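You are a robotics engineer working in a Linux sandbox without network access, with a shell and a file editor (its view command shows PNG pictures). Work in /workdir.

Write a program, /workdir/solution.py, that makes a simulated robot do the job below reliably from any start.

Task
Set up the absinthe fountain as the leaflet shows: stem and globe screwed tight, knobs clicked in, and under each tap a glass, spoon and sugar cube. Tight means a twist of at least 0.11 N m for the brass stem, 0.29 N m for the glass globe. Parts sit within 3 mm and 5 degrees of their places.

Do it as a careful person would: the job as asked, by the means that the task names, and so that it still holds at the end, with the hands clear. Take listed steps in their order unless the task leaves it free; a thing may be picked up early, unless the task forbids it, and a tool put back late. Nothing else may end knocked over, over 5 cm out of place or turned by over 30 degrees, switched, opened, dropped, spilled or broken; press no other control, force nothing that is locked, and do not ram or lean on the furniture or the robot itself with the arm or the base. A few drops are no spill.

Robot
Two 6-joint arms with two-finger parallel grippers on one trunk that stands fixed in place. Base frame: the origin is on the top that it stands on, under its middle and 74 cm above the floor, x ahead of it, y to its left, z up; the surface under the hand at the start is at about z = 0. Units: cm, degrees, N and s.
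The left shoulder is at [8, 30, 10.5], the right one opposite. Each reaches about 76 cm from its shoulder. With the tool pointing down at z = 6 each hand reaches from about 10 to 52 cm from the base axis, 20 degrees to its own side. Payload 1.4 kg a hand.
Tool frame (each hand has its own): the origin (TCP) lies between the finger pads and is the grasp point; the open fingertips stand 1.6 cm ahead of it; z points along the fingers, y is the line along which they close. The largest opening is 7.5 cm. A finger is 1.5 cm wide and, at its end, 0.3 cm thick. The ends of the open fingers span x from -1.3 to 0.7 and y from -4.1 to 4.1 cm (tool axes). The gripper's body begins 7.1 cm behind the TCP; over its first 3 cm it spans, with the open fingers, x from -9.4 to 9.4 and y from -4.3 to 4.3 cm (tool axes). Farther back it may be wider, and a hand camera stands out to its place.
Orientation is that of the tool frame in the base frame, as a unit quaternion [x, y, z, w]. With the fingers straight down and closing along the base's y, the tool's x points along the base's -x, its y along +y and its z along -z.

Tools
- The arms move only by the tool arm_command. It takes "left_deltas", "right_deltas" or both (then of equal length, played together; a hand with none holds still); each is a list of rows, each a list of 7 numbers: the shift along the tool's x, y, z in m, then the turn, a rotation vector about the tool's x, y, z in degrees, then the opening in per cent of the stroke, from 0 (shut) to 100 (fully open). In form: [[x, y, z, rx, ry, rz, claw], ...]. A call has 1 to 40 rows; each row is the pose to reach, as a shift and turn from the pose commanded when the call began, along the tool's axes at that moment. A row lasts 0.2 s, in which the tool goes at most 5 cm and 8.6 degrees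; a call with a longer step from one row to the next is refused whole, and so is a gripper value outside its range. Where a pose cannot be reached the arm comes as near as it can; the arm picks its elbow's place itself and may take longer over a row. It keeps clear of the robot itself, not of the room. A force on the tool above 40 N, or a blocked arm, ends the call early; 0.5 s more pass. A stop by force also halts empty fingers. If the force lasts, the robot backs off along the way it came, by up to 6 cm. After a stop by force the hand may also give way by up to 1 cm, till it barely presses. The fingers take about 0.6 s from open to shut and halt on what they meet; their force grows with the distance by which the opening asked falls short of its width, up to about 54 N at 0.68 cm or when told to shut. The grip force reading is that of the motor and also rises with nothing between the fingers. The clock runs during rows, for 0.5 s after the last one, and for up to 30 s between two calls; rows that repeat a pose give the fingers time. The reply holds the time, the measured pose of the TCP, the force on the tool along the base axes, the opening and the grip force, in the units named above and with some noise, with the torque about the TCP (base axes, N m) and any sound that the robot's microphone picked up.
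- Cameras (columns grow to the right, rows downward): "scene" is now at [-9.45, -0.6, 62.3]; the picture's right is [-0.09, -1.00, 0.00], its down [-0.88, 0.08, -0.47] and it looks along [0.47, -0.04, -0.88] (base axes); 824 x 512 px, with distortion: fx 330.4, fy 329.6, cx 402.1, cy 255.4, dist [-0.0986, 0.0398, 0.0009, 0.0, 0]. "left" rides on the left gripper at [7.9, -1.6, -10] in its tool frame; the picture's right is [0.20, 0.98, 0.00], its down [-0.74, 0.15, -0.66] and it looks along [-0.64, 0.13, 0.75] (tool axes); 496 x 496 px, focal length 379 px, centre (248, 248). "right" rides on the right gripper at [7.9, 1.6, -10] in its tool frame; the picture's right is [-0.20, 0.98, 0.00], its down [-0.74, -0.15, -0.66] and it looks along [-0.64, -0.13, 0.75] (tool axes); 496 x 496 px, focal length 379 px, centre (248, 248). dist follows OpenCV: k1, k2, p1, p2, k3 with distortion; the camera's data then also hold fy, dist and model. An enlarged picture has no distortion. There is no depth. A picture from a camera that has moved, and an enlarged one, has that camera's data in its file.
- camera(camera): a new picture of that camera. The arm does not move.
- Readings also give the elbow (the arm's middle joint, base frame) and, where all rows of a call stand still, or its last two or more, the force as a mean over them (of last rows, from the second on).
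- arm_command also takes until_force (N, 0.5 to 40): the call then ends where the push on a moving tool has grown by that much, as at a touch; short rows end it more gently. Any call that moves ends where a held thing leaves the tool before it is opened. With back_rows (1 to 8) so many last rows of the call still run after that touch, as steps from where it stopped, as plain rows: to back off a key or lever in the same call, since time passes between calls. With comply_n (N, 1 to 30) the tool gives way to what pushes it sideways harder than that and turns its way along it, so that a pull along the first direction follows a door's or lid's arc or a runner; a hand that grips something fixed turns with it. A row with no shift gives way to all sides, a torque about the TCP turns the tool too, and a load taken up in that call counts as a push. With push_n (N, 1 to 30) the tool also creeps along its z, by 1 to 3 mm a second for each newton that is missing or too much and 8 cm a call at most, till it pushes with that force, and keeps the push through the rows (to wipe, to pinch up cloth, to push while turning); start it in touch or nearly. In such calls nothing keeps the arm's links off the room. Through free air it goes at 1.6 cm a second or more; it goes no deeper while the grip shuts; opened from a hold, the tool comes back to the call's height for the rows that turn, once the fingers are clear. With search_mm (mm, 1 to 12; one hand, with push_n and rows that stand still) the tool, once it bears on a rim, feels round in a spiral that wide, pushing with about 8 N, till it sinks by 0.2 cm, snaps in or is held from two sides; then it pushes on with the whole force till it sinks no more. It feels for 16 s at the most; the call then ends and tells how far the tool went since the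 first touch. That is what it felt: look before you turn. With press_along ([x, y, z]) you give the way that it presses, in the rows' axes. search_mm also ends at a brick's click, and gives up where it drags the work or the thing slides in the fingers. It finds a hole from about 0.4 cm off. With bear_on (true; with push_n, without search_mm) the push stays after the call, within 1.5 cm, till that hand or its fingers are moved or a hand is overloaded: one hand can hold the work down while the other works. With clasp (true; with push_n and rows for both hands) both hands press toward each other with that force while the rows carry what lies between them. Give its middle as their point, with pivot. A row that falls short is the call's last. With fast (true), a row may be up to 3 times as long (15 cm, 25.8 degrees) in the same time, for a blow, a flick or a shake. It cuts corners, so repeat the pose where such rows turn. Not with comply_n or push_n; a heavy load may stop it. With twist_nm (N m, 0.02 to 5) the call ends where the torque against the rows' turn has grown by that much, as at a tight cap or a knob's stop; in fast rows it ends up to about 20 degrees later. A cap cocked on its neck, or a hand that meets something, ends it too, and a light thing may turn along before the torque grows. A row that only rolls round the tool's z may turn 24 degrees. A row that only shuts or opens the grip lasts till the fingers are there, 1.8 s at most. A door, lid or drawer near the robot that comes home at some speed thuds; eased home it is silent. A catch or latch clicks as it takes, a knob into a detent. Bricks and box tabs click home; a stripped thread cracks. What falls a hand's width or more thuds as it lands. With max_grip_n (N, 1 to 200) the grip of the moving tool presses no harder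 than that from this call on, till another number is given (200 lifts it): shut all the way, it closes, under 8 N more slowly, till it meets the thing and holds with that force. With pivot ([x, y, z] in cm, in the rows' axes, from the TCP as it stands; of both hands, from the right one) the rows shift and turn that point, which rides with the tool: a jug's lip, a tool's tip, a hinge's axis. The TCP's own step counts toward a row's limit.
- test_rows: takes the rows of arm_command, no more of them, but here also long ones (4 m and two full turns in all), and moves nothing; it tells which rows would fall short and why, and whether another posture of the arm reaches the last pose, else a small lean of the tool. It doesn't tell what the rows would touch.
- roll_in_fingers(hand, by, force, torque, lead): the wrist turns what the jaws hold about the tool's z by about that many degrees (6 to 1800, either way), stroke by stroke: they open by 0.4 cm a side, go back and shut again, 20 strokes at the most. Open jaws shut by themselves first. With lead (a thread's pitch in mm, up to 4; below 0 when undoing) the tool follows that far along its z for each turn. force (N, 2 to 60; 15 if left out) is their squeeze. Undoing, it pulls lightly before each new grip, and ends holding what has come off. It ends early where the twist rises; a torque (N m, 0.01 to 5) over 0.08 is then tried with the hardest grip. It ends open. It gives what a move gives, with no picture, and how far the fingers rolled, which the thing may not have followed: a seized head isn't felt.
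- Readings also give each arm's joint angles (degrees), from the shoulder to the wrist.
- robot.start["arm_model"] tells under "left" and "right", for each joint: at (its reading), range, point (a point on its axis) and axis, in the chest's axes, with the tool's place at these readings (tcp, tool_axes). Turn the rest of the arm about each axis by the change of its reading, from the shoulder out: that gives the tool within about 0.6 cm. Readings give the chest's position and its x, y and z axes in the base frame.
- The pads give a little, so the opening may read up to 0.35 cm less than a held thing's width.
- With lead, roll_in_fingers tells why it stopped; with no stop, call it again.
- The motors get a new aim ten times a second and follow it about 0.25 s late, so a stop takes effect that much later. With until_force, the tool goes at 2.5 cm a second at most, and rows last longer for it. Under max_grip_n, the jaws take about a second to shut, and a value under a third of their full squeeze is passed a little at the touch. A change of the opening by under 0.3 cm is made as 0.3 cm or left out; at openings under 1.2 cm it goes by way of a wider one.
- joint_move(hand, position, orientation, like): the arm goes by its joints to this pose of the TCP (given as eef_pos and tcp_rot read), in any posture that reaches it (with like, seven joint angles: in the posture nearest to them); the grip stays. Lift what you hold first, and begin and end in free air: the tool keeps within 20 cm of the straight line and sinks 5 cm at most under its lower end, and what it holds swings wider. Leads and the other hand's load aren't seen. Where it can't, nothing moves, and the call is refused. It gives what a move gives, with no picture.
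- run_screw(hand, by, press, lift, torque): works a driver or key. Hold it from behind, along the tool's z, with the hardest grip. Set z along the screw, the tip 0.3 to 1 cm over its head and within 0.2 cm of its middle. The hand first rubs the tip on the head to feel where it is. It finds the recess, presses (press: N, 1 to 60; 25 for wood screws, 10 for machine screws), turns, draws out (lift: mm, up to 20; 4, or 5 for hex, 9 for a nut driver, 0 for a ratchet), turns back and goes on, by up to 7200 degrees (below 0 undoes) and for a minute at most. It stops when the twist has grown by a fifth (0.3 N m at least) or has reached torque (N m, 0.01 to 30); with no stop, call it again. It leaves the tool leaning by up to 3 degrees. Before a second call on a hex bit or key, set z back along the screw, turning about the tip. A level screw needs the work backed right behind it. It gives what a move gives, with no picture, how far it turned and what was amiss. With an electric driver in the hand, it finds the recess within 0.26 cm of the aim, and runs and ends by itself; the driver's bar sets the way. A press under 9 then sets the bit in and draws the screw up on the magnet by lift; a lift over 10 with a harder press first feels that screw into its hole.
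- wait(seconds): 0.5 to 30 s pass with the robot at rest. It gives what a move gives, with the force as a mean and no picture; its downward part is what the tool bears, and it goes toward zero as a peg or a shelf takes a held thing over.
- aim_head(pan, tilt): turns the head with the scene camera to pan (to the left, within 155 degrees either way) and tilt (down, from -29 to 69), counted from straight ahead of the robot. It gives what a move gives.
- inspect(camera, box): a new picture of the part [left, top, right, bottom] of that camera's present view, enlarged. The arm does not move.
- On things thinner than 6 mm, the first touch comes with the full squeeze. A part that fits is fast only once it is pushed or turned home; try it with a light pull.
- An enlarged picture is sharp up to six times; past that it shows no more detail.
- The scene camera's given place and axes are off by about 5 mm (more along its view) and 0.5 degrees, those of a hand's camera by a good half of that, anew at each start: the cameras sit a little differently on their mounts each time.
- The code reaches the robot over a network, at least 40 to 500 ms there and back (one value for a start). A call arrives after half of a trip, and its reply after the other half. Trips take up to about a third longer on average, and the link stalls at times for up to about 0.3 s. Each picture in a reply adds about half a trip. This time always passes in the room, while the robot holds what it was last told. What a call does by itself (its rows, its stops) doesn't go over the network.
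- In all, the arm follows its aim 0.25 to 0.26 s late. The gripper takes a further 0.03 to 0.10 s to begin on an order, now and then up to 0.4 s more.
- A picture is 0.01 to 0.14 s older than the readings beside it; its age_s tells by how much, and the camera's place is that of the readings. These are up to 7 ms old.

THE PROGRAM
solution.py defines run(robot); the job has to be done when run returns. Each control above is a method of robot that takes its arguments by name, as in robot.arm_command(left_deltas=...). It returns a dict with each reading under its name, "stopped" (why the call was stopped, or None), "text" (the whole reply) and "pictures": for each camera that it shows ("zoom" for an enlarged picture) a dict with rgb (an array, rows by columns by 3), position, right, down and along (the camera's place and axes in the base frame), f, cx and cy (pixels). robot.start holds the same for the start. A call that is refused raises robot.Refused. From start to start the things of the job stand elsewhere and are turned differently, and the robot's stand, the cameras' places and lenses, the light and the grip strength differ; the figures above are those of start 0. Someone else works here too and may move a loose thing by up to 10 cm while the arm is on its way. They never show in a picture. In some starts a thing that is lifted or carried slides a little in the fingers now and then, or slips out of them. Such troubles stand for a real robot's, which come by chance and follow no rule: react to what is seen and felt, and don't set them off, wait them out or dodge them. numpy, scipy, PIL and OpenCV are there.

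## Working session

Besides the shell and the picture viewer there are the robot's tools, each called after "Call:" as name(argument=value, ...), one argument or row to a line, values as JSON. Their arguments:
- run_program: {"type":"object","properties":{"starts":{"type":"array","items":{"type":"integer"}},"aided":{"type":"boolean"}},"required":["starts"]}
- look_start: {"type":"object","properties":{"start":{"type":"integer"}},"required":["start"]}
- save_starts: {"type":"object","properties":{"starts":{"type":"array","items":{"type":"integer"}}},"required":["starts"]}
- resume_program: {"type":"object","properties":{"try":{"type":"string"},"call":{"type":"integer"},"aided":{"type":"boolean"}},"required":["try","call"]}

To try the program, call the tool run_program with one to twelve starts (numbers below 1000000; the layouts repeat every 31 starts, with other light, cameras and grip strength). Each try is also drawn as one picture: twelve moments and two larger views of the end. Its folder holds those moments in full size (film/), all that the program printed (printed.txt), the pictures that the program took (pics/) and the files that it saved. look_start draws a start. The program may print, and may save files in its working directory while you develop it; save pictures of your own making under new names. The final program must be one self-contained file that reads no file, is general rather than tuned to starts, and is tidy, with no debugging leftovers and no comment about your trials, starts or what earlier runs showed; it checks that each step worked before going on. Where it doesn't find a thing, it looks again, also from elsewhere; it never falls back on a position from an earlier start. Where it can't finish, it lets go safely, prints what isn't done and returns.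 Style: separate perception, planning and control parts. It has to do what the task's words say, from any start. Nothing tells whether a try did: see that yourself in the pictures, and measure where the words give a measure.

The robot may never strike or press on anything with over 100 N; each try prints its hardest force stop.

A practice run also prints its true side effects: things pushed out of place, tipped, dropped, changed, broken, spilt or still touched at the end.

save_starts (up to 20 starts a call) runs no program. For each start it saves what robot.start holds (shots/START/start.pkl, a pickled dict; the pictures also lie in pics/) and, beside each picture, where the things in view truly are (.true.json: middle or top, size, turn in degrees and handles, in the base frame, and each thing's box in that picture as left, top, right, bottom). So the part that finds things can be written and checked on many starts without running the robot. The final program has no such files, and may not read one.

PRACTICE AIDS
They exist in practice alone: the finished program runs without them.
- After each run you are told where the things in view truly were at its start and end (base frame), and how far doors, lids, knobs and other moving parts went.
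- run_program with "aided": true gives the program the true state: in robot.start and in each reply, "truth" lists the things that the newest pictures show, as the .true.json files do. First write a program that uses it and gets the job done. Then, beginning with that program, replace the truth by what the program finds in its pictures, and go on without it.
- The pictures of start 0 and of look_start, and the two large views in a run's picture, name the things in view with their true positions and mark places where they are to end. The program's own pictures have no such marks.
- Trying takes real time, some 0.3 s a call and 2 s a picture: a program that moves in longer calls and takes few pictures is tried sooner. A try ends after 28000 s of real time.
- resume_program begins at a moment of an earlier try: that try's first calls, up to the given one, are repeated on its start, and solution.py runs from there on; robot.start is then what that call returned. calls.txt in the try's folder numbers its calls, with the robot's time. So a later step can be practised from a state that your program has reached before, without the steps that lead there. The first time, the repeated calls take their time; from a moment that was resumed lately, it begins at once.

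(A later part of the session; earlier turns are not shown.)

```bash
cd /workdir && cat src/50_rig.py src/52_scout.py
```

```text
# ------------------------------------------------------------------------------------------------
# Control: moves and pictures
# ------------------------------------------------------------------------------------------------

class Setback(Exception):
    """A move or a look did not go as planned."""


class Lost(Setback):
    """A thing is not where it was thought to be."""

    def __init__(self, thing):
        super().__init__(f"the {thing.kind} is not where it was")
        self.thing = thing


HEAD_TILT = 55


def pan_to(point):
    return float(np.clip(heading(point - [-3, 0, 0]), -75, 75))


class Rig:
    """The robot's controls, with the arms' models and the head camera's calibration."""

    def __init__(self, robot):
        self.robot = robot
        self.arms = [Arm("left", 1), Arm("right", -1)]
        self.head_error, self.home_pan, self.snaps = np.eye(4), None, 0
        self._note(robot.start)
        self.head_picture = robot.start["pictures"]["scene"]
        self.head_pose = camera_pose(self.head_picture)
        for arm in self.arms:
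            arm.picture = robot.start["pictures"][arm.name]
            arm.mount = inverse(arm.reading) @ camera_pose(arm.picture)
            arm.lens.reset(arm.mount, (0.3, 0.25))

    def _note(self, reply):
        self.pan, self.tilt = reply["head pan, tilt"]
        for arm in self.arms:
            arm.read(reply)

    def call(self, control, **arguments):
        try:
            reply = getattr(self.robot, control)(**arguments)
        except self.robot.Refused as refusal:
            raise Setback(f"{control} was refused: {refusal}") from None
        if "left_eef_pos" in reply:
            self._note(reply)
        self.snaps += "snap" in reply["text"].partition("heard")[2]
        return reply

    def other(self, arm):
        return self.arms[arm is self.arms[0]]

    # Moves

    def rows(self, arm, postures, openings=None, touching=False, **options):
        """Plays postures as rows; openings are in cm.

        In free air they count from where the arm stands, which makes up for its sag. After a call
        in touch with something they count from the last aim, which lies beyond what is touched.
        """
        openings = np.broadcast_to(arm.opening if openings is None else openings, len(postures))
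        back = inverse(arm.as_read(self.aim(arm)))
        rows = []
        for T, opening in zip(back @ arm.as_read(np.array(postures)), openings):
            twist = to_twist(T)
            rows.append([*(twist[:3] / 100), *np.degrees(twist[3:]), min(100, 100 * opening / OPENING)])
        reply = self.call("arm_command", **{arm.name + "_deltas": np.array(rows).tolist()}, **options)
        arm.opening = float(openings[-1])
        stopped = reply["stopped"] or ""
        arm.aim = postures[-1] if touching and not stopped else None
        if "left the tool" in stopped and arm.held:
            raise Lost(arm.held)
        if "blocked" in stopped or "force" in stopped or "leant on" in reply["text"]:
            arm.snags.append(arm.q)
            raise Setback(f"the {arm.name} arm met something")
        if stopped and not ("twist_nm" in options and "torque" in stopped):
            raise Setback(f"the {arm.name} arm was {stopped}")
        return reply

    def aim(self, arm):
        return arm.q if arm.aim is None else arm.aim

    def ease(self, arm, posture, step=1.5, **options):
        """Brings the aim to a posture in small steps, in touch with something."""
        start = self.aim(arm)
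        count = min(int(np.abs(posture - start).max() / step) + 1, 38)
        return self.rows(arm, list(np.linspace(start, posture, count + 1)[1:]) + [posture], touching=True, **options)

    def relax(self, arm):
        """Takes the aim back to where the arm stands, so that it no longer presses."""
        if arm.aim is not None:
            self.ease(arm, arm.q)
            arm.aim = None

    def follow(self, arm, legs, pace=1.0, rest=1, opening=None):
        """Moves along legs of postures, easing in and out of each."""
        self.relax(arm)
        timed = []
        for leg in legs:
            T = arm.as_read(leg)
            turns = Rotation.from_matrix(np.swapaxes(T[:-1, :3, :3], 1, 2) @ T[1:, :3, :3]).magnitude()
            efforts = np.maximum(norm(np.diff(T[:, :3, 3], axis=0)) / 3.6, np.degrees(turns) / 7) / pace
            effort = np.concatenate([[0], np.cumsum(efforts + 1e-6)])
            pieces = math.ceil(effort[-1] / 32)
            count = math.ceil(effort[-1] / pieces) + 2
            speeds = np.minimum(np.minimum(np.arange(1, count + 1), np.arange(count, 0, -1)), 3)
            for piece in range(pieces):
                marks = (piece + np.cumsum(speeds) / speeds.sum()) * effort[-1] / pieces
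                timed.append(list(np.column_stack([np.interp(marks, effort, joint) for joint in leg.T])))
        timed[-1] += timed[-1][-1:] * rest
        while timed:
            postures = timed.pop(0)
            while timed and len(postures) + len(timed[0]) <= 40:
                postures += timed.pop(0)
            self.rows(arm, postures, opening)

    def line(self, arm, target, step=0.5, turn=2.0):
        """Postures along the straight way from the tool's present pose to a target."""
        start = arm.present()
        postures = arm.solve(np.array([start] + straight(start, target, step, turn)))
        if joint_room(postures).min() < -1:
            raise Setback("a straight move is out of reach")
        return postures

    def glide(self, arm, target, pace=0.35, within=None):
        """Moves the tool straight to a pose and, if asked, trims it to within so many cm."""
        self.follow(arm, [self.line(arm, target)], pace)
        for _ in range(4) if within else ():
            distance, angle = gap(arm.present(), target)
            if distance < within and angle < 6 * within:
                break
            if distance > 2.5:
                raise Setback(f"the {arm.name} hand did not get there")
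            self.rows(arm, [arm.solve(target)] * 2)

    def grip(self, arm, opening, force=None):
        """Opens or shuts the fingers where the hand stands."""
        limit = {} if force is None else {"max_grip_n": force}
        return self.rows(arm, [self.aim(arm)] * 2, opening, arm.aim is not None, **limit)

    # Pictures

    def aim_head(self, pan):
        if abs(pan - self.pan) + abs(HEAD_TILT - self.tilt) > 1:
            self.call("aim_head", pan=float(pan), tilt=HEAD_TILT)
            self.head_picture = self.call("camera", camera="scene")["pictures"]["scene"]
            self.head_pose = camera_pose(self.head_picture)

    def face(self, point):
        """Turns the head so that it sees a point, if possible as it stood when it was calibrated."""
        pan = pan_to(point)
        if abs(pan - self.home_pan) < 40:
            self.aim_head(self.home_pan)
        elif abs(pan - self.pan) > 25:
            self.aim_head(pan)

    def head_frame(self):
        """The head camera's pose. Its calibration holds best at the pan where it was made."""
        if self.home_pan is None:
            return Frame(self.head_pose @ self.head_error, (0.5, 0.5, 1.0, 0.5, 0.5, 0.5))
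        return Frame(self.head_pose @ self.head_error, [0.03 + 0.007 * abs(self.pan - self.home_pan)] * 2)

    def _enlarged(self, camera, picture, pose, points, margin):
        """A picture of the part of a camera's view that holds the points, or None if they are outside."""
        size = np.array(picture["rgb"].shape[1::-1])
        low, high = 0 * size, size
        if points is not None:
            local = apply(inverse(pose), points)
            flat = local[:, :2] / np.maximum(local[:, 2:], 1)
            k1, k2 = picture.get("dist", (0, 0))[:2]
            square = (flat * flat).sum(1, keepdims=True).clip(0, 2.5)
            pixels = flat * (1 + k1 * square + k2 * square ** 2) * picture["f"] + [picture["cx"], picture["cy"]]
            pad = margin * picture["f"] / max(norm(local).mean(), 1)
            low, high = np.maximum(pixels.min(0) - pad, 0), np.minimum(pixels.max(0) + pad, size)
            if (high - low).min() < 4:
                return None
            half = max(((high - low) / size).max(), 1 / 6) * size / 2
            centre = np.clip((low + high) / 2, half, size - half)
            low, high = centre - half, centre + half
        return self.call("inspect", camera=camera, box=[int(round(v)) for v in (*low, *high)])["pictures"]["zoom"]

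    def head_view(self, frame, points=None, margin=1.5):
        """A view from the head, enlarged round the points, or None."""
        picture = self._enlarged("scene", self.head_picture, frame.world, points, margin)
        if picture is None:
            return None
        blockers = [thing for arm in self.arms for thing in arm.body()]
        return View(picture, Frame(inverse(self.head_pose) @ camera_pose(picture), None, frame), blockers)

    def hand_view(self, arm, points=None, margin=1.5):
        """A view from a hand, enlarged round the points if there are any, or None."""
        if points is None:
            picture = self.call("camera", camera=arm.name)["pictures"][arm.name]
        else:
            picture = self._enlarged(arm.name, arm.picture, arm.lens.world, points, margin)
        if picture is None:
            return None
        frame = Frame(inverse(arm.reading @ arm.mount) @ camera_pose(picture), None, arm.lens)
        return View(picture, frame, [arm.palm, arm.fingers()] + self.other(arm).body())

    def park_both(self):
        """Folds both arms back from the start, out of the head camera's way."""
        for posture in (RAISED, PARKED):
            for arm in self.arms:
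                self.follow(arm, [np.linspace(arm.q, posture, 20)])


# ------------------------------------------------------------------------------------------------
# Control: looking for things
# ------------------------------------------------------------------------------------------------

# Things that are only kept clear of, and how many of each there may be.
FURNITURE = {"leaflet": 2, "stand": 1, "pick block": 1, "dish": 1, "block": 1}

# What is looked for, in this order, and the least likeness that counts.
LEAST = {"leaflet": 0.48, "stand": 0.42, "pick block": 0.42, "dish": 0.48, "block": 0.42, "globe": 0.33,
         "glass": 0.42, "stem": 0.58, "crossarm": 0.48, "lid": 0.46, "spoon": 0.6, "cube": 0.62, "knob": 0.48}


def around(point, distance):
    return np.clip([point[:2] - distance, point[:2] + distance], *REACH)


class Sight:
    """A camera's whole view with its tints, and a way to enlarge parts of it."""

    def __init__(self, view, enlarge, phantoms=()):
        self.view, self.enlarge, self.phantoms = view, enlarge, list(phantoms)
        self.table = table_colour(view)
        self.maps, self.enlarged = tint_maps(view, self.table), []

    def closer(self, thing):
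        """An enlarged view of a thing, with its tints."""
        corners = thing.corners()
        for view, maps in self.enlarged:
            pixels = view.project(corners)[0]
            if view.inside(pixels, 12).all() and np.ptp(pixels, axis=0).max() > 30:
                return view, maps
        view = self.enlarge(corners) or self.view
        self.enlarged = self.enlarged[-3:] + [(view, tint_maps(view, self.table))]
        return self.enlarged[-1]

    def examine(self, thing, known):
        """Fits a thing that may be here, and tells its likeness. Promising parts are enlarged."""
        least, score = LEAST[thing.kind], 0
        for close in (False, True):
            view, maps = self.closer(thing) if close else (self.view, self.maps)
            stand(thing, thing.pose, 1.5 * grain(thing.kind), 8)
            Fit([(view, thing)], known, 0.25)
            score = likeness(view, maps, thing, known)
            if thing.kind not in PARTS or contrasts(view, maps, thing.kind, thing.pose, np.zeros((1, 3))) < least - 0.1:
                break
        return 0 if intrudes(thing, known, 0.8) else score

    def find(self, kind, known, attitudes, area):
        """The likeliest thing of a kind that is not known yet, and its likeness."""
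        best, known = (0, None), known + self.phantoms
        for thing in sightings(self.view, self.maps, kind, attitudes, area, known + [POLE], 4):
            best = max(best, (self.examine(thing, known), thing), key=lambda item: item[0])
            if best[0] > LEAST[kind] + 0.2:
                break
        return best


class Scout:
    """Keeps the list of the things on the table."""

    def __init__(self, rig):
        self.rig, self.things, self.scores = rig, [], {}
        self.base = Thing("base", Frame())
        self.phantoms = []   # doubtful sightings by the head that a closer look did not bear out

    def all(self, kind):
        return [thing for thing in self.things if thing.kind == kind]

    def missing(self):
        return [kind for kind in LEAST if len(self.all(kind)) < PARTS.get(kind, 0)]

    def is_doubtful(self, thing):
        return self.scores[thing] < LEAST[thing.kind] + 0.15

    def strike_off(self, thing):
        self.things.remove(thing)
        if self.is_doubtful(thing):
            self.phantoms.append(Thing(thing.kind, Frame(thing.pose)))

    def head_sight(self, pan):
        rig = self.rig
        rig.aim_head(pan)
        frame = Frame(rig.head_frame().pose)
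        return Sight(rig.head_view(frame), functools.partial(rig.head_view, frame), self.phantoms)

    def hand_sight(self, arm):
        arm.lens.reset()
        return Sight(self.rig.hand_view(arm), functools.partial(self.rig.hand_view, arm))

    def gather(self, sight, kinds, area=REACH, any_way=False):
        """Adds what a sight shows of these kinds. A better match replaces a doubtful one."""
        for kind in kinds:
            count = (PARTS | FURNITURE)[kind]
            for _ in range(count):
                full = len(self.all(kind)) == count
                rival = min(filter(self.is_doubtful, self.all(kind)), key=self.scores.get, default=None) if full else None
                if full and rival is None:
                    break
                known = [thing for thing in self.things if thing is not rival]
                score, thing = sight.find(kind, known, RESTS[kind][:None if any_way else 1],
                                          np.maximum(area, [45, -np.inf]) if kind == "leaflet" else area)
                if score < self.scores.get(rival, LEAST[kind]):
                    break
                self.things[:] = known + [thing]
                self.scores[thing] = score
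        self.add_rest(sight)

    def add_rest(self, sight):
        """The spoons hide most of their rest, so it is fitted from where they lie."""
        spoons = self.all("spoon")
        if len(spoons) == 2 and not self.all("rest"):
            pose = pose_of(spoons[0].pose[:3, :3], (spoons[0].position + spoons[1].position) / 2)
            rest = Thing("rest", Frame())
            stand(rest, pose @ shift(0, -1, -REST_HEIGHT) @ rot_z(90), 0.4, 3)
            Fit([(sight.closer(rest)[0], rest)], self.things)
            self.things.append(rest)

    def find_base(self):
        """Finds the base, turns the head to it, and calibrates the head's camera by it."""
        rig, base = self.rig, self.base
        for pan in (0, -50, 50) if rig.home_pan is None else (rig.home_pan, -50, 50):
            sight = self.head_sight(pan)
            for guess in sightings(sight.view, sight.maps, "base", RESTS["base"], REACH, [POLE], 3):
                turns = guess.pose @ TURNS["base"]
                stand(base, min(turns, key=lambda pose: gap(pose, base.pose)[1]), 2, 5)
                if rig.home_pan is None:
                    rig.aim_head(pan_to(base.position))
                frame = rig.head_frame()
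                view = rig.head_view(frame, base.corners(), 4)
                if view and Fit([(view, base)], self.things).support(base) > 0.6:
                    if rig.home_pan is None:
                        rig.head_error, rig.home_pan = inverse(rig.head_pose) @ frame.pose, rig.pan
                        self.things.append(base)
                    return self.fix_base()
        raise Setback("the base was not found")

    def fix_base(self):
        stand(self.base, shift(*self.base.position[:2], 0) @ rot_z(heading(self.base.pose[:3, 0])), 0.01, 0.03)

    def survey(self, kinds, any_way=False):
        """Looks toward the base and to both sides of it."""
        for side in (0, -45, 45):
            self.gather(self.head_sight(pan_to(self.base.position + [0, side, 0])), kinds, any_way=any_way)

    def blind_spots(self, near):
        """Spots of the table to show to a hand's camera: those near a point or hidden from the head first."""
        grid = np.stack(np.meshgrid((16, 32, 48), np.arange(-75, 76, 18) + self.base.position[1], 0), -1).reshape(-1, 3)
        grid = grid[np.abs(grid[:, 1]) < REACH[1, 1] - 10]
        blockers = self.things + [thing for arm in self.rig.arms for thing in arm.parked_body()]
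        hidden = np.mean([hidden_by(blockers, grid + [x, y, 1], self.rig.head_pose[:3, 3])
                          for x, y in itertools.product((-6, 0, 6), repeat=2)], 0)
        return grid[np.argsort(norm(grid - near) - 60 * hidden)]
```

```bash
cd /workdir && cat src/55_hands.py
```

```text
# ------------------------------------------------------------------------------------------------
# Control: looking, taking, carrying and letting go
# ------------------------------------------------------------------------------------------------

def slip(arm, down, across, turn):
    """Covariance of the held thing's pose if it may have slid between the pads, down and across, and turned."""
    up, play = arm.present()[2, :3], 0.04 if arm.grip.flat else 0.3
    pads = inverse(arm.held.frame.pose) @ rot_y(math.degrees(math.atan2(up[0], up[2])))
    return scatter((across, play * down, down, play * turn, turn, play * turn), pads)


def far_apart(postures, count):
    """Some of the postures: a middling one, then each as far from those before as can be."""
    chosen = []
    for _ in range(min(count, len(postures))):
        apart = [norm(postures - q) for q in chosen] or [-norm(postures - postures.mean(0))]
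        chosen.append(postures[np.min(apart, 0).argmax()])
    return chosen


class Hands:
    """Moves things about, steered by the cameras."""

    def __init__(self, rig, planner, base):
        self.rig, self.planner, self.things, self.base = rig, planner, planner.things, base
        self.calibrated, self.vouched = set(), set()   # arms; things that were found again in the same place

    # Looking

    def views(self, arm, points):
        """New views of some points: the head's, enlarged round them, and the hand's."""
        rig = self.rig
        rig.face(points.mean(0))
        views = [rig.head_view(rig.head_frame(), points), rig.hand_view(arm)]
        return [view for view in views if view]

    def look(self, arm, wanted, views):
        """Fits the wanted things, and with them the hand's true pose, to the views."""
        arm.loosen()
        arm.lens.reset(spread=(0.02, 0.05))
        fit = Fit([(view, thing) for view in views for thing in wanted], self.things)
        arm.learn()
        arm.lens.reset(arm.lens.expected)
        for frame in fit.frames:
            if any(thing.frame.rides_on(frame) for thing in wanted) and frame is not arm.frame:
                frame.reset(spread=frame.posterior + 0.002 * frame.covariance)
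        return fit

    def calibrate(self, arm, landmark):
        """Finds the hand camera's place from the fingers, and the arm's errors from views of a landmark."""
        q = self.planner.viewpoints(arm, self.base.middle)
        if len(q) >= 20:
            landmark = self.base
        else:
            q = self.planner.viewpoints(arm, landmark.middle)
            stand(landmark, landmark.pose, 0.3, 3)
        fingers = []
        for posture in far_apart(q, 5):
            self.travel(arm, posture, opening=OPENING)
            arm.lens.reset(arm.lens.pose, (0.3, 0.25))
            view = self.rig.hand_view(arm)
            view.blockers = [arm.palm]
            if Fit([(view, arm.fingers())]).traces:
                fingers.append(to_twist(inverse(arm.mount) @ arm.lens.pose))
            arm.lens.reset(arm.mount @ from_twist(np.median(fingers or [np.zeros(6)], 0)))
            view.blockers += [arm.fingers()] + self.rig.other(arm).body()
            self.look(arm, [landmark], [view] if landmark is self.base else self.views(arm, landmark.corners()))
        self.calibrated.add(arm)

    def look_in_hand(self, arm, guides=(), points=None):
        """Finds how the held thing sits in the fingers, among the things that guide it."""
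        thing, frame = arm.held, arm.held.frame
        if arm.width < arm.grip.width / 2:
            raise Lost(thing)
        views = self.views(arm, thing.corners() if points is None else points)
        frame.reset(arm.seat[0], arm.seat[1] + slip(arm, 0.08, 0.04, 1.2))
        self.look(arm, [*guides, thing], views)
        if guides:
            self.confirm(self.base, views)
        fitted = frame.pose
        borne, seen = revise(views, thing, self.things, slip(arm, 0.3, 0.15, 5))
        if frame.pose is not fitted or not guides:
            arm.seat = frame.pose, frame.covariance
        if borne < 0.3 and seen > 1:
            raise Setback(f"the {thing.kind} is not seen in the hand")

    def measure(self, arm, thing):
        """Measures a thing on the table from close by, from two sides. Returns whether it is borne out."""
        supports = []
        stand(thing, thing.pose, 2, 8)
        for posture in far_apart(self.planner.viewpoints(arm, thing.middle, thing)[:15], 2):
            self.travel(arm, posture, opening=OPENING)
            supports.append(self.look(arm, [thing], self.views(arm, thing.corners())).support(thing))
        return max(supports, default=1) > 0.55

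    def close_views(self, thing, guides):
        """Enlarged views of a part on the fountain from two sides, by a hand's camera."""
        options = {arm: self.planner.viewpoints(arm, thing.middle, thing)[:30] for arm in self.rig.arms}
        arm = max(options, key=lambda arm: len(options[arm]) - 0.2 * norm(arm.foot[:3, 3] - thing.middle))
        self.bring_out(arm, self.base)
        views = []
        for posture in far_apart(options[arm], 2):
            self.travel(arm, posture, opening=OPENING)
            self.look(arm, guides, [self.rig.hand_view(arm)])
            views += [view.detach() for view in [self.rig.hand_view(arm, thing.corners(), 4)] if view]
        return views

    def confirm(self, thing, views, least=0.4):
        """Makes sure that views which take in a thing show it where it is thought to be."""
        borne, seen = agreement(views, thing, self.things)
        if seen > 0.25 and borne < least:
            raise Lost(thing)

    # Moving

    def travel(self, arm, goal, level=False, opening=None, pace=1.0):
        """Goes to a posture by a clear way; `level` keeps the held thing upright where it can."""
        load = upright = None
        width = arm.width if arm.held else max(arm.width, opening or 0)
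        if arm.held:
            load = apply(arm.held.frame.pose, arm.held.shape.skin)
            upright = arm.held.frame.pose[:3, 2] if level else None
        search = functools.partial(self.planner.space(arm, arm.held, False).path, arm.q, goal, width, load)
        legs = search(upright) or (search() if level else None)
        if legs is None:
            arm.snags.append(goal)
            raise Setback(f"the {arm.name} arm has no clear way")
        self.rig.follow(arm, legs, pace, 3, opening)

    def park(self, arm):
        if norm(arm.q - PARKED) > 8:
            self.travel(arm, PARKED)

    def bring_out(self, arm, thing):
        """Makes an arm ready to work on a thing."""
        self.park(self.rig.other(arm))
        if arm not in self.calibrated:
            self.calibrate(arm, thing)

    def rise(self, arm, height):
        """Lifts the hand straight up by this much, or as far as that leads into the clear."""
        q = arm.solve(shift(0, 0, np.arange(0, height + 0.1, 0.5)) @ arm.present())
        load = arm.held and apply(arm.held.frame.pose, arm.held.shape.skin)
        gaps = self.planner.space(arm, arm.held, False).clearance(q, arm.width, load)
        free = np.append(gaps >= min(gaps[0] - 0.3, 1), False).argmin()
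        if free > 1 and joint_room(q[1]) > 0:
            self.rig.follow(arm, [q[:free]], 0.3)

    def reach(self, thing, hold, guides=()):
        """Brings the open fingers round a thing."""
        arm, grip, grasp = hold
        self.travel(arm, arm.solve(thing.pose @ grasp @ shift(0, 0, -grip.back)), opening=grip.opening)
        arm.grip = grip
        views = self.views(arm, thing.corners())
        if guides:
            self.look(arm, [*guides, thing], views)
            self.confirm(self.base, views)
            self.confirm(thing, views, 0.3)
        else:
            stand(thing, thing.pose, 0.4, 5)
            if self.look(arm, [thing], views).support(thing) < 0.55 and thing not in self.vouched:
                raise Lost(thing)
            self.vouched.discard(thing)
        self.rig.glide(arm, thing.pose @ grasp @ shift(0, 0, -grip.back / 2))
        arm.engaged = True
        self.rig.glide(arm, thing.pose @ grasp, 0.25, 0.1)

    def shut_on(self, thing, hold):
        arm, grip, _ = hold
        self.rig.grip(arm, 0, grip.force)
        if not -0.6 < arm.width - grip.width < 0.42:
            raise Lost(thing)

    def take(self, thing, hold, lift=LIFT + 0.4, guides=()):
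        """Takes a thing and lifts it."""
        arm = hold.arm
        self.reach(thing, hold, guides)
        self.shut_on(thing, hold)
        arm.held, arm.source = thing, thing.pose
        skew = 0 if hold.grip.flat else 1
        miss = to_twist(inverse(arm.present()) @ thing.pose @ hold.grasp) * [1, 0, 1, skew, 1, skew]
        thing.frame.parent = arm.frame
        thing.frame.reset(from_twist(miss) @ inverse(hold.grasp))
        arm.seat = thing.frame.pose, slip(arm, 0.13, 0.13, 3)
        self.rig.glide(arm, shift(0, 0, lift) @ arm.present(), within=0.4)
        self.look_in_hand(arm)

    def carry(self, arm, goal):
        """Carries the held thing to above the handiest of a goal's poses, and returns that one."""
        thing = arm.held
        grasp = inverse(thing.frame.pose)
        costs = self.planner.goal_costs(self.planner.space(arm, thing), arm.grip, goal, grasp[None], True)[0]
        if np.isinf(costs).all():
            raise Setback(f"the {thing.kind} cannot be put in place as it is held")
        goal = goal.only(costs.argmin())
        level = thing.kind in ("glass", "globe") and lean(thing.pose) < 20
        self.travel(arm, arm.solve(shift(0, 0, goal.lift) @ goal.pose @ grasp), level, pace=0.7)
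        return goal

    def line_up(self, arm, goal, height, guides, within=0.08):
        """Brings the held thing to this height straight above its goal, as the cameras show it."""
        thing = arm.held
        for attempt in range(8):
            points = np.vstack([thing.corners(), apply(goal.pose, thing.shape.corners)])
            self.look_in_hand(arm, guides, points)
            aim = shift(0, 0, height) @ goal.pose
            miss = norm((thing.position - aim[:3, 3]) * [1, 1, 0.3])
            if miss < within * (1 + attempt / 5) and gap(thing.pose, aim)[1] < 1.2 + attempt / 8:
                return
            self.rig.glide(arm, aim @ inverse(thing.frame.pose), 0.25, 0.06)
        raise Setback(f"the {thing.kind} could not be lined up")

    def lower(self, arm, goal, height):
        self.rig.glide(arm, shift(0, 0, height) @ goal.pose @ inverse(arm.held.frame.pose), 0.15, 0.08)

    def height_over(self, arm, goal):
        return arm.held.position[2] - goal.pose[2, 3]

    def feel_in(self, arm, goal, rim, enough):
        """Lowers the held thing into a close fit, circling under a light push wherever it catches."""
        seat = goal.pose @ inverse(arm.held.frame.pose)
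        self.rig.glide(arm, shift(0, 0, rim - 0.15) @ seat, 0.15)
        angles, radius, lead = np.linspace(0, 4 * np.pi, 17)[1:], 0.1, 0
        while radius < 0.6:
            before = self.height_over(arm, goal)
            if before < enough:
                return self.rig.relax(arm)
            radii = radius * np.minimum(np.minimum(angles, angles[-1] - angles) / 2, 1)
            heights = np.maximum(before - lead * angles / angles[-1], 0)
            postures = arm.solve(shift(radii * np.cos(angles), radii * np.sin(angles), heights) @ seat)
            self.rig.rows(arm, arm.pressing(postures, arm.held.position, 2), touching=True)
            sunk = before - self.height_over(arm, goal)
            radius, lead = (0.06, min(2 * sunk, 0.6)) if sunk > 0.07 else (radius + 0.12, 0)
            if sunk > 0.07 and before - sunk < rim - 0.25:
                seat = shift(0, 0, sunk - before) @ arm.present()
        raise Setback(f"the {arm.held.kind} did not go in")

    def let_go(self, arm, pose=None):
        """Opens the fingers and draws the hand back. What it held is taken to rest at `pose`."""
        if arm.held:
            stand(arm.held, arm.held.pose if pose is None else pose, 0.25, 4)
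        opening = min(OPENING, max(arm.grip.opening, arm.width + 0.8 * (arm.opening == 0)))
        self.rig.rows(arm, [self.rig.aim(arm)] * 3, np.linspace(arm.width, opening, 4)[1:])
        arm.held = None
        q = arm.solve(arm.present() @ shift(0, 0, -np.linspace(0, arm.grip.back + 0.3, 10)))
        self.rig.follow(arm, [q[:max(2, np.append(joint_room(q) > -1, False).argmin())]], 0.3)
        arm.engaged = False

    def abandon(self, arm):
        """Lowers the held thing onto whatever is under it, and lets go."""
        q = arm.solve(shift(0, 0, -np.arange(0, 40, 0.3)) @ arm.present())
        load = apply(arm.held.frame.pose, arm.held.shape.skin)
        free = np.append(self.planner.space(arm, arm.held, False).clearance(q, arm.width, load) > 0.1, False).argmin()
        if free > 1:
            self.rig.follow(arm, [q[:free]], 0.3)
        self.let_go(arm)

    def set_down(self, arm, goal, guides=(), height=0.03):
        """Lowers the held thing onto its goal and lets go."""
        self.line_up(arm, goal, 0.7, guides, 0.08 if guides else 0.4)
        self.lower(arm, goal, height)
        self.let_go(arm, goal.pose)

    def bring(self, thing, goal):
        """Carries a thing to above its goal, setting it down and taking it anew where that is needed."""
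        for _ in range(12):
            arm = next((arm for arm in self.rig.arms if arm.held is thing), None)
            route = self.planner.route(thing, goal) or self.planner.imagine(caution=-1).route(thing, goal)
            if route is None:
                break
            if arm:
                where = self.carry(arm, route.first_stop)
                if route.first_stop is goal:
                    return arm, where
                self.set_down(arm, where)
            else:
                ready = route.hold.arm in self.calibrated
                self.bring_out(route.hold.arm, thing)
                if ready:
                    self.take(thing, route.hold)
        raise Setback(f"no way was found to bring the {thing.kind} to its place")

    def hold_on(self, things):
        """The handiest hold on one of some things that stay about where they are, its arm made ready."""
        options = [(*self.planner.hold(thing, GRIPS[thing.kind][0]), thing) for thing in things]
        _, hold, thing = min(options, key=lambda option: option[0])
        if hold is None:
            raise Setback(f"the {thing.kind} cannot be reached")
        self.bring_out(hold.arm, thing)
        return thing, hold

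    def swing(self, crossarm, knobs, guides):
        """Takes the crossarm by a knob and swings it in line with the base."""
        knob, hold = self.hold_on(knobs)
        arm, base = hold.arm, self.base
        crossarm.frame.reset(spread=FREEDOM["crossarm"])
        self.reach(knob, hold, guides)
        self.rig.grip(arm, 0, 15)
        for _ in range(5):
            crossarm.frame.reset(spread=scatter((0.02, 0.02, 0.02, 0.1, 0.1, 1)))
            self.look(arm, guides, self.views(arm, crossarm.corners()))
            back = rot_z(-heading(crossarm.frame.pose[:3, 0]))
            if gap(back, np.eye(4))[1] < 0.4:
                break
            self.rig.glide(arm, base.pose @ back @ inverse(base.pose) @ arm.present(), 0.15, 0.05)
            crossarm.frame.reset(back @ crossarm.frame.pose, FREEDOM["crossarm"])
        self.let_go(arm)
        return arm

    def click(self, knob, guides):
        """Pushes a knob home, harder and harder till it snaps."""
        hold = self.planner.push(knob)
        if hold is None:
            raise Setback("the knob cannot be pushed")
        rig, arm, hover = self.rig, hold.arm, HOVER * (hold.grip is PUSH)
        self.bring_out(arm, knob)
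        self.reach(knob, hold, guides)
        touch = shift(0, 0, -hover) @ knob.pose @ hold.grasp
        if hover:
            rig.glide(arm, touch, 0.15)
        else:
            self.shut_on(knob, hold)
        q, snaps = arm.solve(touch), rig.snaps
        for force in range(8, 37, 4):
            if rig.snaps == snaps:
                rig.ease(arm, arm.pressing(q, knob.position, force))
        rig.ease(arm, q)
        if hover:
            rig.glide(arm, shift(0, 0, 2 * hover) @ touch, 0.15)
        self.let_go(arm)
        return arm

    def screw(self, thing, torque, guides):
        """Turns a part down its thread stroke by stroke, till it holds against this torque."""
        hold, span = self.planner.stroke(thing)
        if hold is None:
            raise Setback(f"the {thing.kind} cannot be turned")
        rig, arm = self.rig, hold.arm
        self.bring_out(arm, thing)
        self.reach(thing, hold, guides)
        stroke = arm.solve(thing.pose @ rot_z(-np.linspace(0, span, span // 5 + 1)) @ hold.grasp)
        seated = False
        for _ in range(5 * 360 // span):
            self.shut_on(thing, hold)
            if not seated:
                seated = rig.rows(arm, list(stroke[1:]), touching=True, twist_nm=0.08)["stopped"]
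            elif self.tighten(thing, hold, span, torque):
                self.let_go(arm)
                return arm
            else:
                seated = False
            back = stroke[norm(stroke - arm.q).argmin()::-1]
            rig.grip(arm, hold.grip.opening)
            rig.rows(arm, [*back, back[-1], back[-1]], touching=True)
        raise Setback(f"the {thing.kind} did not come tight")

    def tighten(self, thing, hold, span, torque):
        """Twists a gripped part harder and harder, without pushing it aside, till the wrist reads this torque."""
        arm, _, grasp = hold
        axis, readings = apply(thing.pose, grasp[2, 3] * UP), [0]
        for twist in np.arange(0.3, 3.5, 0.1):
            angle = -heading((inverse(thing.pose) @ arm.present() @ inverse(grasp))[:3, 0])
            q = arm.solve(thing.pose @ rot_z(-angle) @ grasp)
            if angle > span or min(readings[-2:]) >= torque:
                break
            readings.append(self.rig.ease(arm, arm.pressing(q, axis, 5, twist))[arm.name + "_torque"][2])
        self.rig.ease(arm, arm.pressing(q, axis, 0, 0.2))
        return min(readings[-2:]) >= torque
```

```bash
cd /workdir && cat src/60_job.py; cat exp/hj.py
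```

```text
# ------------------------------------------------------------------------------------------------
# The job
# ------------------------------------------------------------------------------------------------

PATIENCE = 8   # setbacks at one place before giving up
STAGINGS = 4   # rounds of moving parts to where they can be reached


class Job:
    """Follows the leaflet, checks each step, and goes back to whatever is not right."""

    def __init__(self, robot):
        self.rig = Rig(robot)
        self.scout = Scout(self.rig)
        self.base, self.things = self.scout.base, self.scout.things
        self.planner = Planner(self.rig.arms, self.things, self.rig.head_pose[:3, 3])
        self.hands = Hands(self.rig, self.planner, self.base)
        self.places, self.last_seen = leaflet_places(), {}
        self.stagings, self.snaps_before = STAGINGS, {}

    def run(self):
        """A part that is in its place but cannot be put quite right does not hold up the later steps."""
        setbacks = collections.Counter()
        while True:
            place = next((place for place in self.places
                          if not place.done and not (place.thing and setbacks[place] >= PATIENCE)), None)
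            if setbacks[place] >= PATIENCE:
                break
            try:
                self.find_all(place)
                if place:
                    self.fill(place)
                elif self.finish():
                    break
            except Setback as setback:
                print(f"Setback: {setback}")
                setbacks[place] += 1
                self.recover(setback, setbacks[place] % 2 == 0)
        self.wind_up()

    # Finding

    def find_all(self, place):
        """Makes sure that the parts are known, at least those for this place."""
        if self.base not in self.things:
            self.scout.find_base()
            self.scout.survey(LEAST)
            self.last_seen = dict.fromkeys(self.scout.missing(), self.base.position)
            if not self.last_seen:
                self.planner.mark_out()
        if self.last_seen or (place and place.kind in self.scout.missing()):
            self.look_again()
            self.planner.mark_out()
        if place and not place.thing and not self.loose(place.kind):
            raise Setback(f"no {place.kind} was found")

    def look_again(self):
        """Looks for missing parts near where they were, then all round, then from above with the hands."""
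        scout, hands, places = self.scout, self.hands, self.last_seen
        self.last_seen = {}
        for parked in (False, True):
            for kind in set(scout.missing()) & set(places):
                for arm in self.rig.arms if parked else ():
                    hands.rise(arm, 8 * (norm(arm.q - PARKED) > 8))
                    hands.park(arm)
                self.rig.face(places[kind])
                scout.gather(scout.head_sight(self.rig.pan), [kind], around(places[kind], 15), True)
        if scout.missing():
            scout.survey(scout.missing(), True)
        spots = [*places.values(), *scout.blind_spots(next(iter(places.values()), self.base.position))[:14]]
        for spot in itertools.takewhile(lambda _: scout.missing(), spots):
            self.look_down(spot)
        if scout.missing():
            scout.phantoms.clear()
        hands.vouched = {thing for kind, spot in places.items() for thing in scout.all(kind)
                         if norm(thing.middle - spot) < 0.8}

    def look_down(self, spot):
        """Looks for missing parts round a spot with a hand's camera, and measures what it finds."""
        scout, hands, known = self.scout, self.hands, list(self.things)
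        arm = min(self.rig.arms, key=lambda arm: norm(arm.foot[:3, 3] - spot))
        hands.bring_out(arm, self.base)
        for posture in self.planner.viewpoints(arm, spot)[:1]:
            hands.travel(arm, posture, opening=OPENING)
            scout.gather(scout.hand_sight(arm), scout.missing(), around(spot, 22), True)
        for thing in [thing for thing in self.things if thing not in known and thing.kind in PARTS]:
            if not hands.measure(arm, thing):
                scout.strike_off(thing)

    def loose(self, kind):
        return [thing for thing in self.scout.all(kind) if all(place.thing is not thing for place in self.places)]

    def guides(self, place):
        """What the cameras go by near a place: the base, the stem and what the part rests on."""
        near = dict.fromkeys([self.places[0], place.under])
        return [self.base] + [other.thing for other in near if other and other is not place and other.thing]

    # The steps

    def fill(self, place):
        """Does what is still to do at a place, or at a like one that is better done first."""
        if place.thing is None:
            free = [other for other in self.places if other.kind == place.kind and other.thing is None]
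            held = [arm.held for arm in self.rig.arms if arm.held]
            if held and held[0].kind != place.kind:
                return self.put_aside(held[0])
            if self.stagings and not held:
                self.stage()
            _, thing, place, *_ = rehearse(self.planner, self.base, held or self.loose(place.kind), free)
            self.snaps_before[place] = self.rig.snaps
            arm = self.insert(thing, place)
        elif place.kind not in (*SCREWED, "knob"):
            arm = self.adjust(place)
        if place.kind in SCREWED:
            arm = self.hands.screw(place.thing, SCREWED[place.kind], self.guides(place))
            place.seat(place.thing, self.base)
        elif place.kind == "knob":
            arm = self.hands.click(place.thing, self.guides(place))
            if self.rig.snaps == self.snaps_before[place]:
                raise Setback("the knob has not clicked")
            place.seat(place.thing, self.base)
        place.done = True
        for each in self.rig.arms:
            each.snags, each.mishaps = [], []
        self.review(arm)
        if not place.done:
            raise Setback(f"the {place.kind} is not quite in its place")

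    def stage(self):
        """Moves the parts that would be out of reach when their turn comes."""
        while self.stagings:
            self.stagings -= 1
            free = [place for place in self.places if place.thing is None]
            things = [thing for kind in PARTS for thing in self.loose(kind)]
            moves = 0
            for thing, spots in hemmed_in(self.planner, self.base, things, free):
                if self.planner.route(thing, spots):
                    self.hands.set_down(*self.hands.bring(thing, spots))
                    moves += 1
            self.stagings *= moves > 0

    def insert(self, thing, place):
        """Brings a part to its place and leaves it there, not yet turned or pushed home."""
        hands, guides = self.hands, self.guides(place)
        arm, goal = hands.bring(thing, place.goal(self.base))
        if place.kind in SCREWED:
            hands.line_up(arm, goal, 1.15, guides)
            hands.feel_in(arm, goal, 0.75, 0.25)
        elif place.kind == "crossarm":
            hands.line_up(arm, goal, 4.5, guides)
            hands.lower(arm, goal, 3.3)
            hands.feel_in(arm, goal, 3.0, 0.15)
        elif place.kind == "knob":
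            place.under.thing.frame.reset(spread=FREEDOM["crossarm"])
            hands.line_up(arm, goal, 1.7, guides, 0.05)
            for height in (1.2, 0.7, 0.2):
                hands.lower(arm, goal, height)
        else:
            hands.line_up(arm, goal, 1.1 if place.kind == "lid" else 0.7, guides)
            hands.lower(arm, goal, 0.03 if place.kind == "glass" else 0.1)
        try:
            hands.let_go(arm)
        finally:
            if not arm.held:
                place.seat(thing, self.base, 0.15 * (place.kind in (*SCREWED, "knob")))
        return arm

    def adjust(self, place):
        """Puts right a part that is nearly in its place."""
        hands, thing, guides = self.hands, place.thing, self.guides(place)
        knobs = [other.thing for other in self.places if other.kind == "knob" and other.done]
        if place.kind == "crossarm" and knobs:
            return hands.swing(thing, knobs, guides + [thing])
        hold, goal = hands.hold_on([thing])[1], place.goal(self.base)
        goal = goal.only(np.argmin([gap(thing.pose, pose)[1] for pose in goal.poses]))
        try:
            hands.take(thing, hold, 0.6, guides)
            hands.set_down(hold.arm, goal, guides, 0.1)
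        finally:
            if hold.arm.held:
                place.thing = None
            elif thing.frame.parent is None:
                place.seat(thing, self.base)
        return hold.arm

    def put_aside(self, thing):
        stops = self.planner.stops(thing, Goal(thing.pose))[0][:100]
        self.hands.set_down(*self.hands.bring(thing, Goal(stops[:, None] @ TURNS[thing.kind])))

    # Checking

    def review(self, arm=None):
        """Measures the base and the parts on it anew, and notes which are not in their places."""
        rig, base = self.rig, self.base
        filled = [place for place in self.places if place.thing]
        parts = [place.thing for place in filled]
        rig.face(base.position)
        frame = rig.head_frame()
        views = [rig.head_view(frame, np.vstack([thing.corners() for thing in [base] + parts]))]
        views += [rig.hand_view(arm)] if arm else []
        stand(base, base.pose, 0.3, 2)
        for place in filled:
            place.thing.frame.reset(spread=scatter(FREEDOM[place.kind]) / 6)
        self.hands.look(arm or rig.arms[0], [base] + parts, views)
        self.scout.fix_base()
        self.hands.confirm(base, views)
        doubtful = []
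        for place in filled:
            frame = place.thing.frame
            before = frame.pose, frame.covariance
            borne, seen = revise(views, place.thing, self.things, scatter(FREEDOM[place.kind]))
            if (borne < 0.35 and seen > 0.6) or not place.is_right(base, self.places):
                doubtful.append(place)
                frame.reset(*before)
        for place in doubtful:
            self.examine(place)

    def examine(self, place):
        """Settles by a close look whether a part is in its place."""
        thing, spread = place.thing, scatter(FREEDOM[place.kind])
        others = [self.base] + [other.thing for other in self.places if other.thing and other is not place]
        views = self.hands.close_views(thing, others)
        thing.frame.reset(spread=spread / 3)
        Fit([(view, part) for part in others + [thing] for view in views], self.things)
        borne, seen = revise(views, thing, self.things, spread)
        if borne < 0.3 and seen > 0.6:
            self.forget(thing)
        place.done = place.done and place.is_right(self.base, self.places)

    def finish(self):
        """Whether a last look, with the hands out of the way, finds nothing new to put right."""
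        done = [place for place in self.places if place.done]
        for arm in self.rig.arms:
            self.hands.park(arm)
        self.review()
        return all(place.done for place in done)

    # Setbacks

    def recover(self, setback, afresh):
        """Gets the hands clear after a setback, forgets what is not where it was, and looks for harm done.

        To begin afresh, what is held is put down.
        """
        hands, lost = self.hands, setback.thing if isinstance(setback, Lost) else None
        doubtful = [place for place in self.places if lost and place.thing is lost]
        jolted = any(arm.snags or arm.held for arm in self.rig.arms)
        try:
            for arm in self.rig.arms:
                arm.mishaps.append(arm.q)
                if arm.held and (arm.held is lost or arm.width < arm.grip.width / 2):
                    self.forget(arm.held)
                    arm.held = None
            if lost in self.things and not doubtful:
                self.forget(lost)
            for arm in self.rig.arms:
                self.rig.relax(arm)
                if arm.held:
                    hands.rise(arm, 3)
                    hands.look_in_hand(arm)
                    if afresh:
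                        self.put_aside(arm.held)
                elif arm.engaged:
                    hands.let_go(arm)
                elif arm.snags and norm(arm.q - PARKED) > 8:
                    hands.rise(arm, 3)
            for place in doubtful:
                self.examine(place)
            if jolted and self.base in self.things and not any(arm.held for arm in self.rig.arms):
                self.review()
        except Setback as further:
            print(f"Setback: {further}")

    def forget(self, thing):
        self.stagings = STAGINGS
        if thing is self.base:
            return self.scout.find_base()
        self.last_seen[thing.kind] = thing.middle
        self.scout.strike_off(thing)
        for place in self.places:
            if place.thing is thing:
                place.thing, place.done = None, False

    def wind_up(self):
        """Lets go safely, takes the hands away and says what is not done."""
        for arm in self.rig.arms:
            with contextlib.suppress(Setback):
                if arm.held:
                    self.put_aside(arm.held)
            with contextlib.suppress(Setback):
                if arm.held:
                    self.hands.abandon(arm)
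                elif arm.engaged:
                    self.hands.let_go(arm)
            with contextlib.suppress(Setback):
                self.hands.park(arm)
        undone = [place.kind for place in self.places if not place.done]
        print("Not done: " + ", ".join(undone) if undone else "The fountain is set up.")


def run(robot):
    job = Job(robot)
    job.rig.park_both()
    job.run()

# ---- development harness ----
import pickle,os,time,sys,traceback,types
np.set_printoptions(precision=2,suppress=True,linewidth=200)
KIND={'marble base':'base','brass stem':'stem','brass crossarm':'crossarm','green tap knob':'knob','absinthe glass':'glass','glass globe':'globe','brass lid':'lid','slotted spoon':'spoon','sugar cube':'cube'}
def log(*a,**k): print(f'[{SPY.n}]',*a,file=open('log.txt','a'),**k)
def say(*a): print(f'[{SPY.n}]',*a); log(*a)
class Spy:
    def __init__(s,robot): s.r=robot; s.start=robot.start; s.Refused=robot.Refused; s.n=0; s.truth=[]; s.last=robot.start; s.head=[]; s.base=None
    def __getattr__(s,name):
        if name.startswith('__'): raise AttributeError(name)
        def f(**k):
            s.n+=1; r=getattr(s.r,name)(**k); s.last=r
            if r.get('truth'):
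                s.truth=r['truth']
                if k.get('camera')=='scene': s.head=r['truth']
                s.base=next((np.array(t['centre']) for t in s.truth if 'marble' in t['name']),s.base)
            if r.get('stopped'): log('stopped:',r['stopped'])
            x=[l for l in r.get('text','').split('\n') if l and not l.startswith(('left_','right_','left joints','right joints','stops so','chest','head','time','stopped'))]
            if x and name=='arm_command': log('NOTE',x)
            return r
        return f
def draw(view,things,others=()):
    im=view.rgb.copy()
    for th in things:
        t=Trace(view,th,list(others)+list(things),300)
        if len(t):
            for p,r in zip(view.project(t.points())[0]-.5,t.rim): cv2.circle(im,(int(p[0]*16),int(p[1]*16)),11,(0,255,255) if r else (255,0,255),-1,cv2.LINE_AA,4)
    return im
_Fit=Fit; SPY=None; JOB=None
class Fit(_Fit):
    quiet=False
    def __init__(s,pairs,others=(),*a,**k):
        before={id(t):t.pose for _,t in pairs}; t0=time.process_time()
        super().__init__(pairs,others,*a,**k)
        if SPY is None or Fit.quiet or not pairs: return
        views=list({id(v):v for v,_ in pairs}.values()); os.makedirs('fits',exist_ok=True)
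        if not os.path.exists(f'fits/{SPY.n:04d}.jpg'):
            ims=[draw(v,[t for w,t in pairs if w is v],s.others) for v in views[:3]]; h=max(i.shape[0] for i in ims)
            cv2.imwrite(f'fits/{SPY.n:04d}.jpg',np.hstack([np.pad(i,((0,h-i.shape[0]),(0,0),(0,0))) for i in ims])[...,::-1],[1,80])
        things=list({id(t):t for _,t in pairs}.values())
        log(f'   fit {time.process_time()-t0:.1f}s',*[f"{t.kind} {'/'.join('%.2f'%s.support(t,v) for v in views)} mv {gap(before[id(t)],t.pose)[0]:.2f},{gap(before[id(t)],t.pose)[1]:.1f};" for t in things],*[f'tool {to_twist(inverse(a.frame.expected)@a.frame.pose)*[1,1,1,57,57,57]}' for a in JOB.rig.arms if a.frame in s.frames])
_agreement=agreement
def agreement(views,thing,others):
    r=_agreement(views,thing,others); log(f'      agree {thing.kind} {r[0]:.2f} seen {r[1]:.2f}'); return r
_revise=revise
def revise(views,thing,others,spread):
    p0=thing.pose; tr=truth_of(thing)
    if tr is not None:
        os.makedirs('smp',exist_ok=True); keep=[(v.rgb,v._blurred,v._slopes) for v in views]
        for v in views: v.rgb,v._blurred,v._slopes=cv2.imencode('.jpg',v.rgb,[1,96,cv2.IMWRITE_JPEG_SAMPLING_FACTOR,cv2.IMWRITE_JPEG_SAMPLING_FACTOR_444])[1],{},{}
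        class P(pickle.Pickler):
            def persistent_id(s,o): return next((k for k,v in SHAPES.items() if v is o),None) if isinstance(o,Shape) else None
        P(open(f'smp/{SPY.n:04d}_{others.index(thing):02d}_{thing.kind}.pkl','wb')).dump((views,thing,others,spread,tr,held(thing)))
        for v,k in zip(views,keep): v.rgb,v._blurred,v._slopes=k
    Fit.quiet=True; r=_revise(views,thing,others,spread); Fit.quiet=False; g=gap(p0,thing.pose)
    if held(thing) or g[0]>0 or r[0]<0.5: log(f'    revise {thing.kind} {r[0]:.2f} seen {r[1]:.2f}',f'MOVED {g[0]:.2f},{g[1]:.1f}' if g[0]>0 else '',f'est-true {thing.middle-tr}' if tr is not None else '',*[f'w {a.width}' for a in JOB.rig.arms if a.held is thing])
    return r
def held(thing): return any(a.held is thing for a in JOB.rig.arms)
def truth_of(thing):
    c=[np.array(t['centre']) for t in SPY.truth+SPY.head if KIND.get(t['name'])==thing.kind and norm(t['centre']-thing.middle)<2.5]
    if not c or SPY.base is None: return None
    return c[0]+(JOB.base.position-SPY.base)*[1,1,0]
def wrap_method(cls,name,before=None,after=None):
    old=getattr(cls,name)
    def f(s,*a,**k):
        if before: before(s,*a,**k)
        r=old(s,*a,**k)
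        if after: after(s,r,*a,**k)
        return r
    setattr(cls,name,f)
def brief(x):
    if isinstance(x,Thing): return f'{x.kind}{x.middle.round(1)}'
    if isinstance(x,Arm): return x.name
    if isinstance(x,Hold): return f'{x.arm.name} tilt {180-lean(x.grasp):.0f} at {x.grasp[:3,3].round(1)}'
    if isinstance(x,(int,float)): return f'{x:.2f}'
    if isinstance(x,Goal): return f'goal{x.pose[:3,3].round(1)}'
    return ''
for _n in 'measure abandon close_views calibrate reach take carry line_up lower feel_in let_go set_down swing click screw tighten park rise'.split():
    wrap_method(Hands,_n,lambda s,*a,_n=_n,**k: log(_n,*map(brief,a)))
def _ease(s,r,arm,q,*a,**k): log('      ease F',r.get(arm.name+'_mean force',r[arm.name+'_contact_force']),'M',r[arm.name+'_torque'],'tcp',arm.present()[:3,3],'yaw %.1f'%heading(arm.present()[:3,1]))
wrap_method(Rig,'ease',None,_ease)
def _q(s,*a,**k): Fit.quiet=True
def _ex(s,r,thing,known): Fit.quiet=False; log(f'   cand {thing.kind} {r:.2f}',thing.middle.round(1))
wrap_method(Sight,'examine',_q,_ex)
def save(name):
    os.makedirs('ck',exist_ok=True); r=JOB.rig.robot; JOB.rig.robot=None; pickle.dump((SPY.n,JOB),open(f'ck/{name}.pkl','wb')); JOB.rig.robot=r
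def _start(s,place): save(f'{SPY.n:04d}'); log('== PLACE',place and place.kind,f'cpu {time.process_time():.0f}')
wrap_method(Job,'find_all',_start)
wrap_method(Job,'look_again',lambda s: say('look again',s.scout.missing()),lambda s,r: say('still missing',s.scout.missing()))
def true_errors():
    b=[t for t in SPY.head if 'marble' in t['name']]
    if not b: return {}
    b=b[0]; yaw=b['yaw']+180*round(wrap(heading(JOB.base.pose[:3,0])-b['yaw'])/180); B=shift(*b['centre'][:2],0)@rot_z(yaw); out={}
    for p in JOB.places:
        want=apply(p.pose,SHAPES[p.kind].bounds.mean(0)*[0,1,1]); c=[(norm(apply(inverse(B),t['centre'])-want),i,t) for i,t in enumerate(SPY.head) if KIND.get(t['name'])==p.kind]
        if p.thing and c:
            t=min(c)[2]; out[p]=f"{(apply(inverse(B),t['centre'])-want).round(2)}"+(f"{wrap(t['yaw']-yaw,90):.1f}" if len(TURNS[p.kind])<5 else '')+f"t{t['tilt']:.0f}"
    return out
def _rev(s,r,arm=None):
    tr=true_errors(); L=[]
    for p in s.places:
        if p.thing:
            c,P=p.carrier(s.base); m=SHAPES[p.kind].bounds.mean(0); d=apply(inverse(s.base.pose),apply(p.thing.pose,m))-apply(p.pose,m)
            L.append(f"{p.kind}{'' if p.done else '!'} {d.round(2)}{p.error(s.base)[1]:.1f}"+(f' TRUE {tr[p]}' if p in tr else ''))
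    log('REVIEW',*L,sep='\n        ')
wrap_method(Job,'review',None,_rev)
wrap_method(Job,'examine',lambda s,p: say('examine',p.kind),lambda s,r,p: say('  ->',p.done,p.thing and np.round(p.error(s.base),2),true_errors().get(p)))
wrap_method(Hands,'shut_on',None,lambda s,r,t,h: log('   width',h.arm.width))
wrap_method(Job,'fill',None,lambda s,r,p: print(f'{p.kind}@{SPY.n}',end=' '))
def _rec(s,e,*a):
    tb=e.__traceback__; w=[]
    while tb: w+=[tb.tb_frame.f_code.co_name]*(tb.tb_frame.f_code.co_name!='f'); tb=tb.tb_next
    say('  ^ at','>'.join(w[1:])); log('SETBACK',e); save(f'{SPY.n:04d}x')
wrap_method(Job,'recover',_rec)
_m=types.ModuleType('sol'); sys.modules['sol']=_m
for _n,_v in list(globals().items()):
    if isinstance(_v,type) and _v.__module__==__name__: _v.__module__='sol'; setattr(_m,_v.__name__,_v)
def run(robot):
    global SPY,JOB
    SPY=Spy(robot); t0=time.time()
    try:
        if robot.start['time_s']>0:
            SPY.n,JOB=pickle.load(open('/workdir/runs/'+open('/workdir/resume.txt').read().strip(),'rb')); JOB.rig.robot=SPY; JOB.rig._note(robot.start)
        else:
            JOB=Job(SPY); JOB.rig.park_both()
        JOB.run()
    except Exception as e:
        print('CRASH',''.join(traceback.format_exc().splitlines(True)[-7:])); log(traceback.format_exc()); save('crash')
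    print(f'\nEND calls {SPY.n} real {time.time()-t0:.0f}s cpu {time.process_time():.0f}s sim {SPY.last.get("time_s")}')
```

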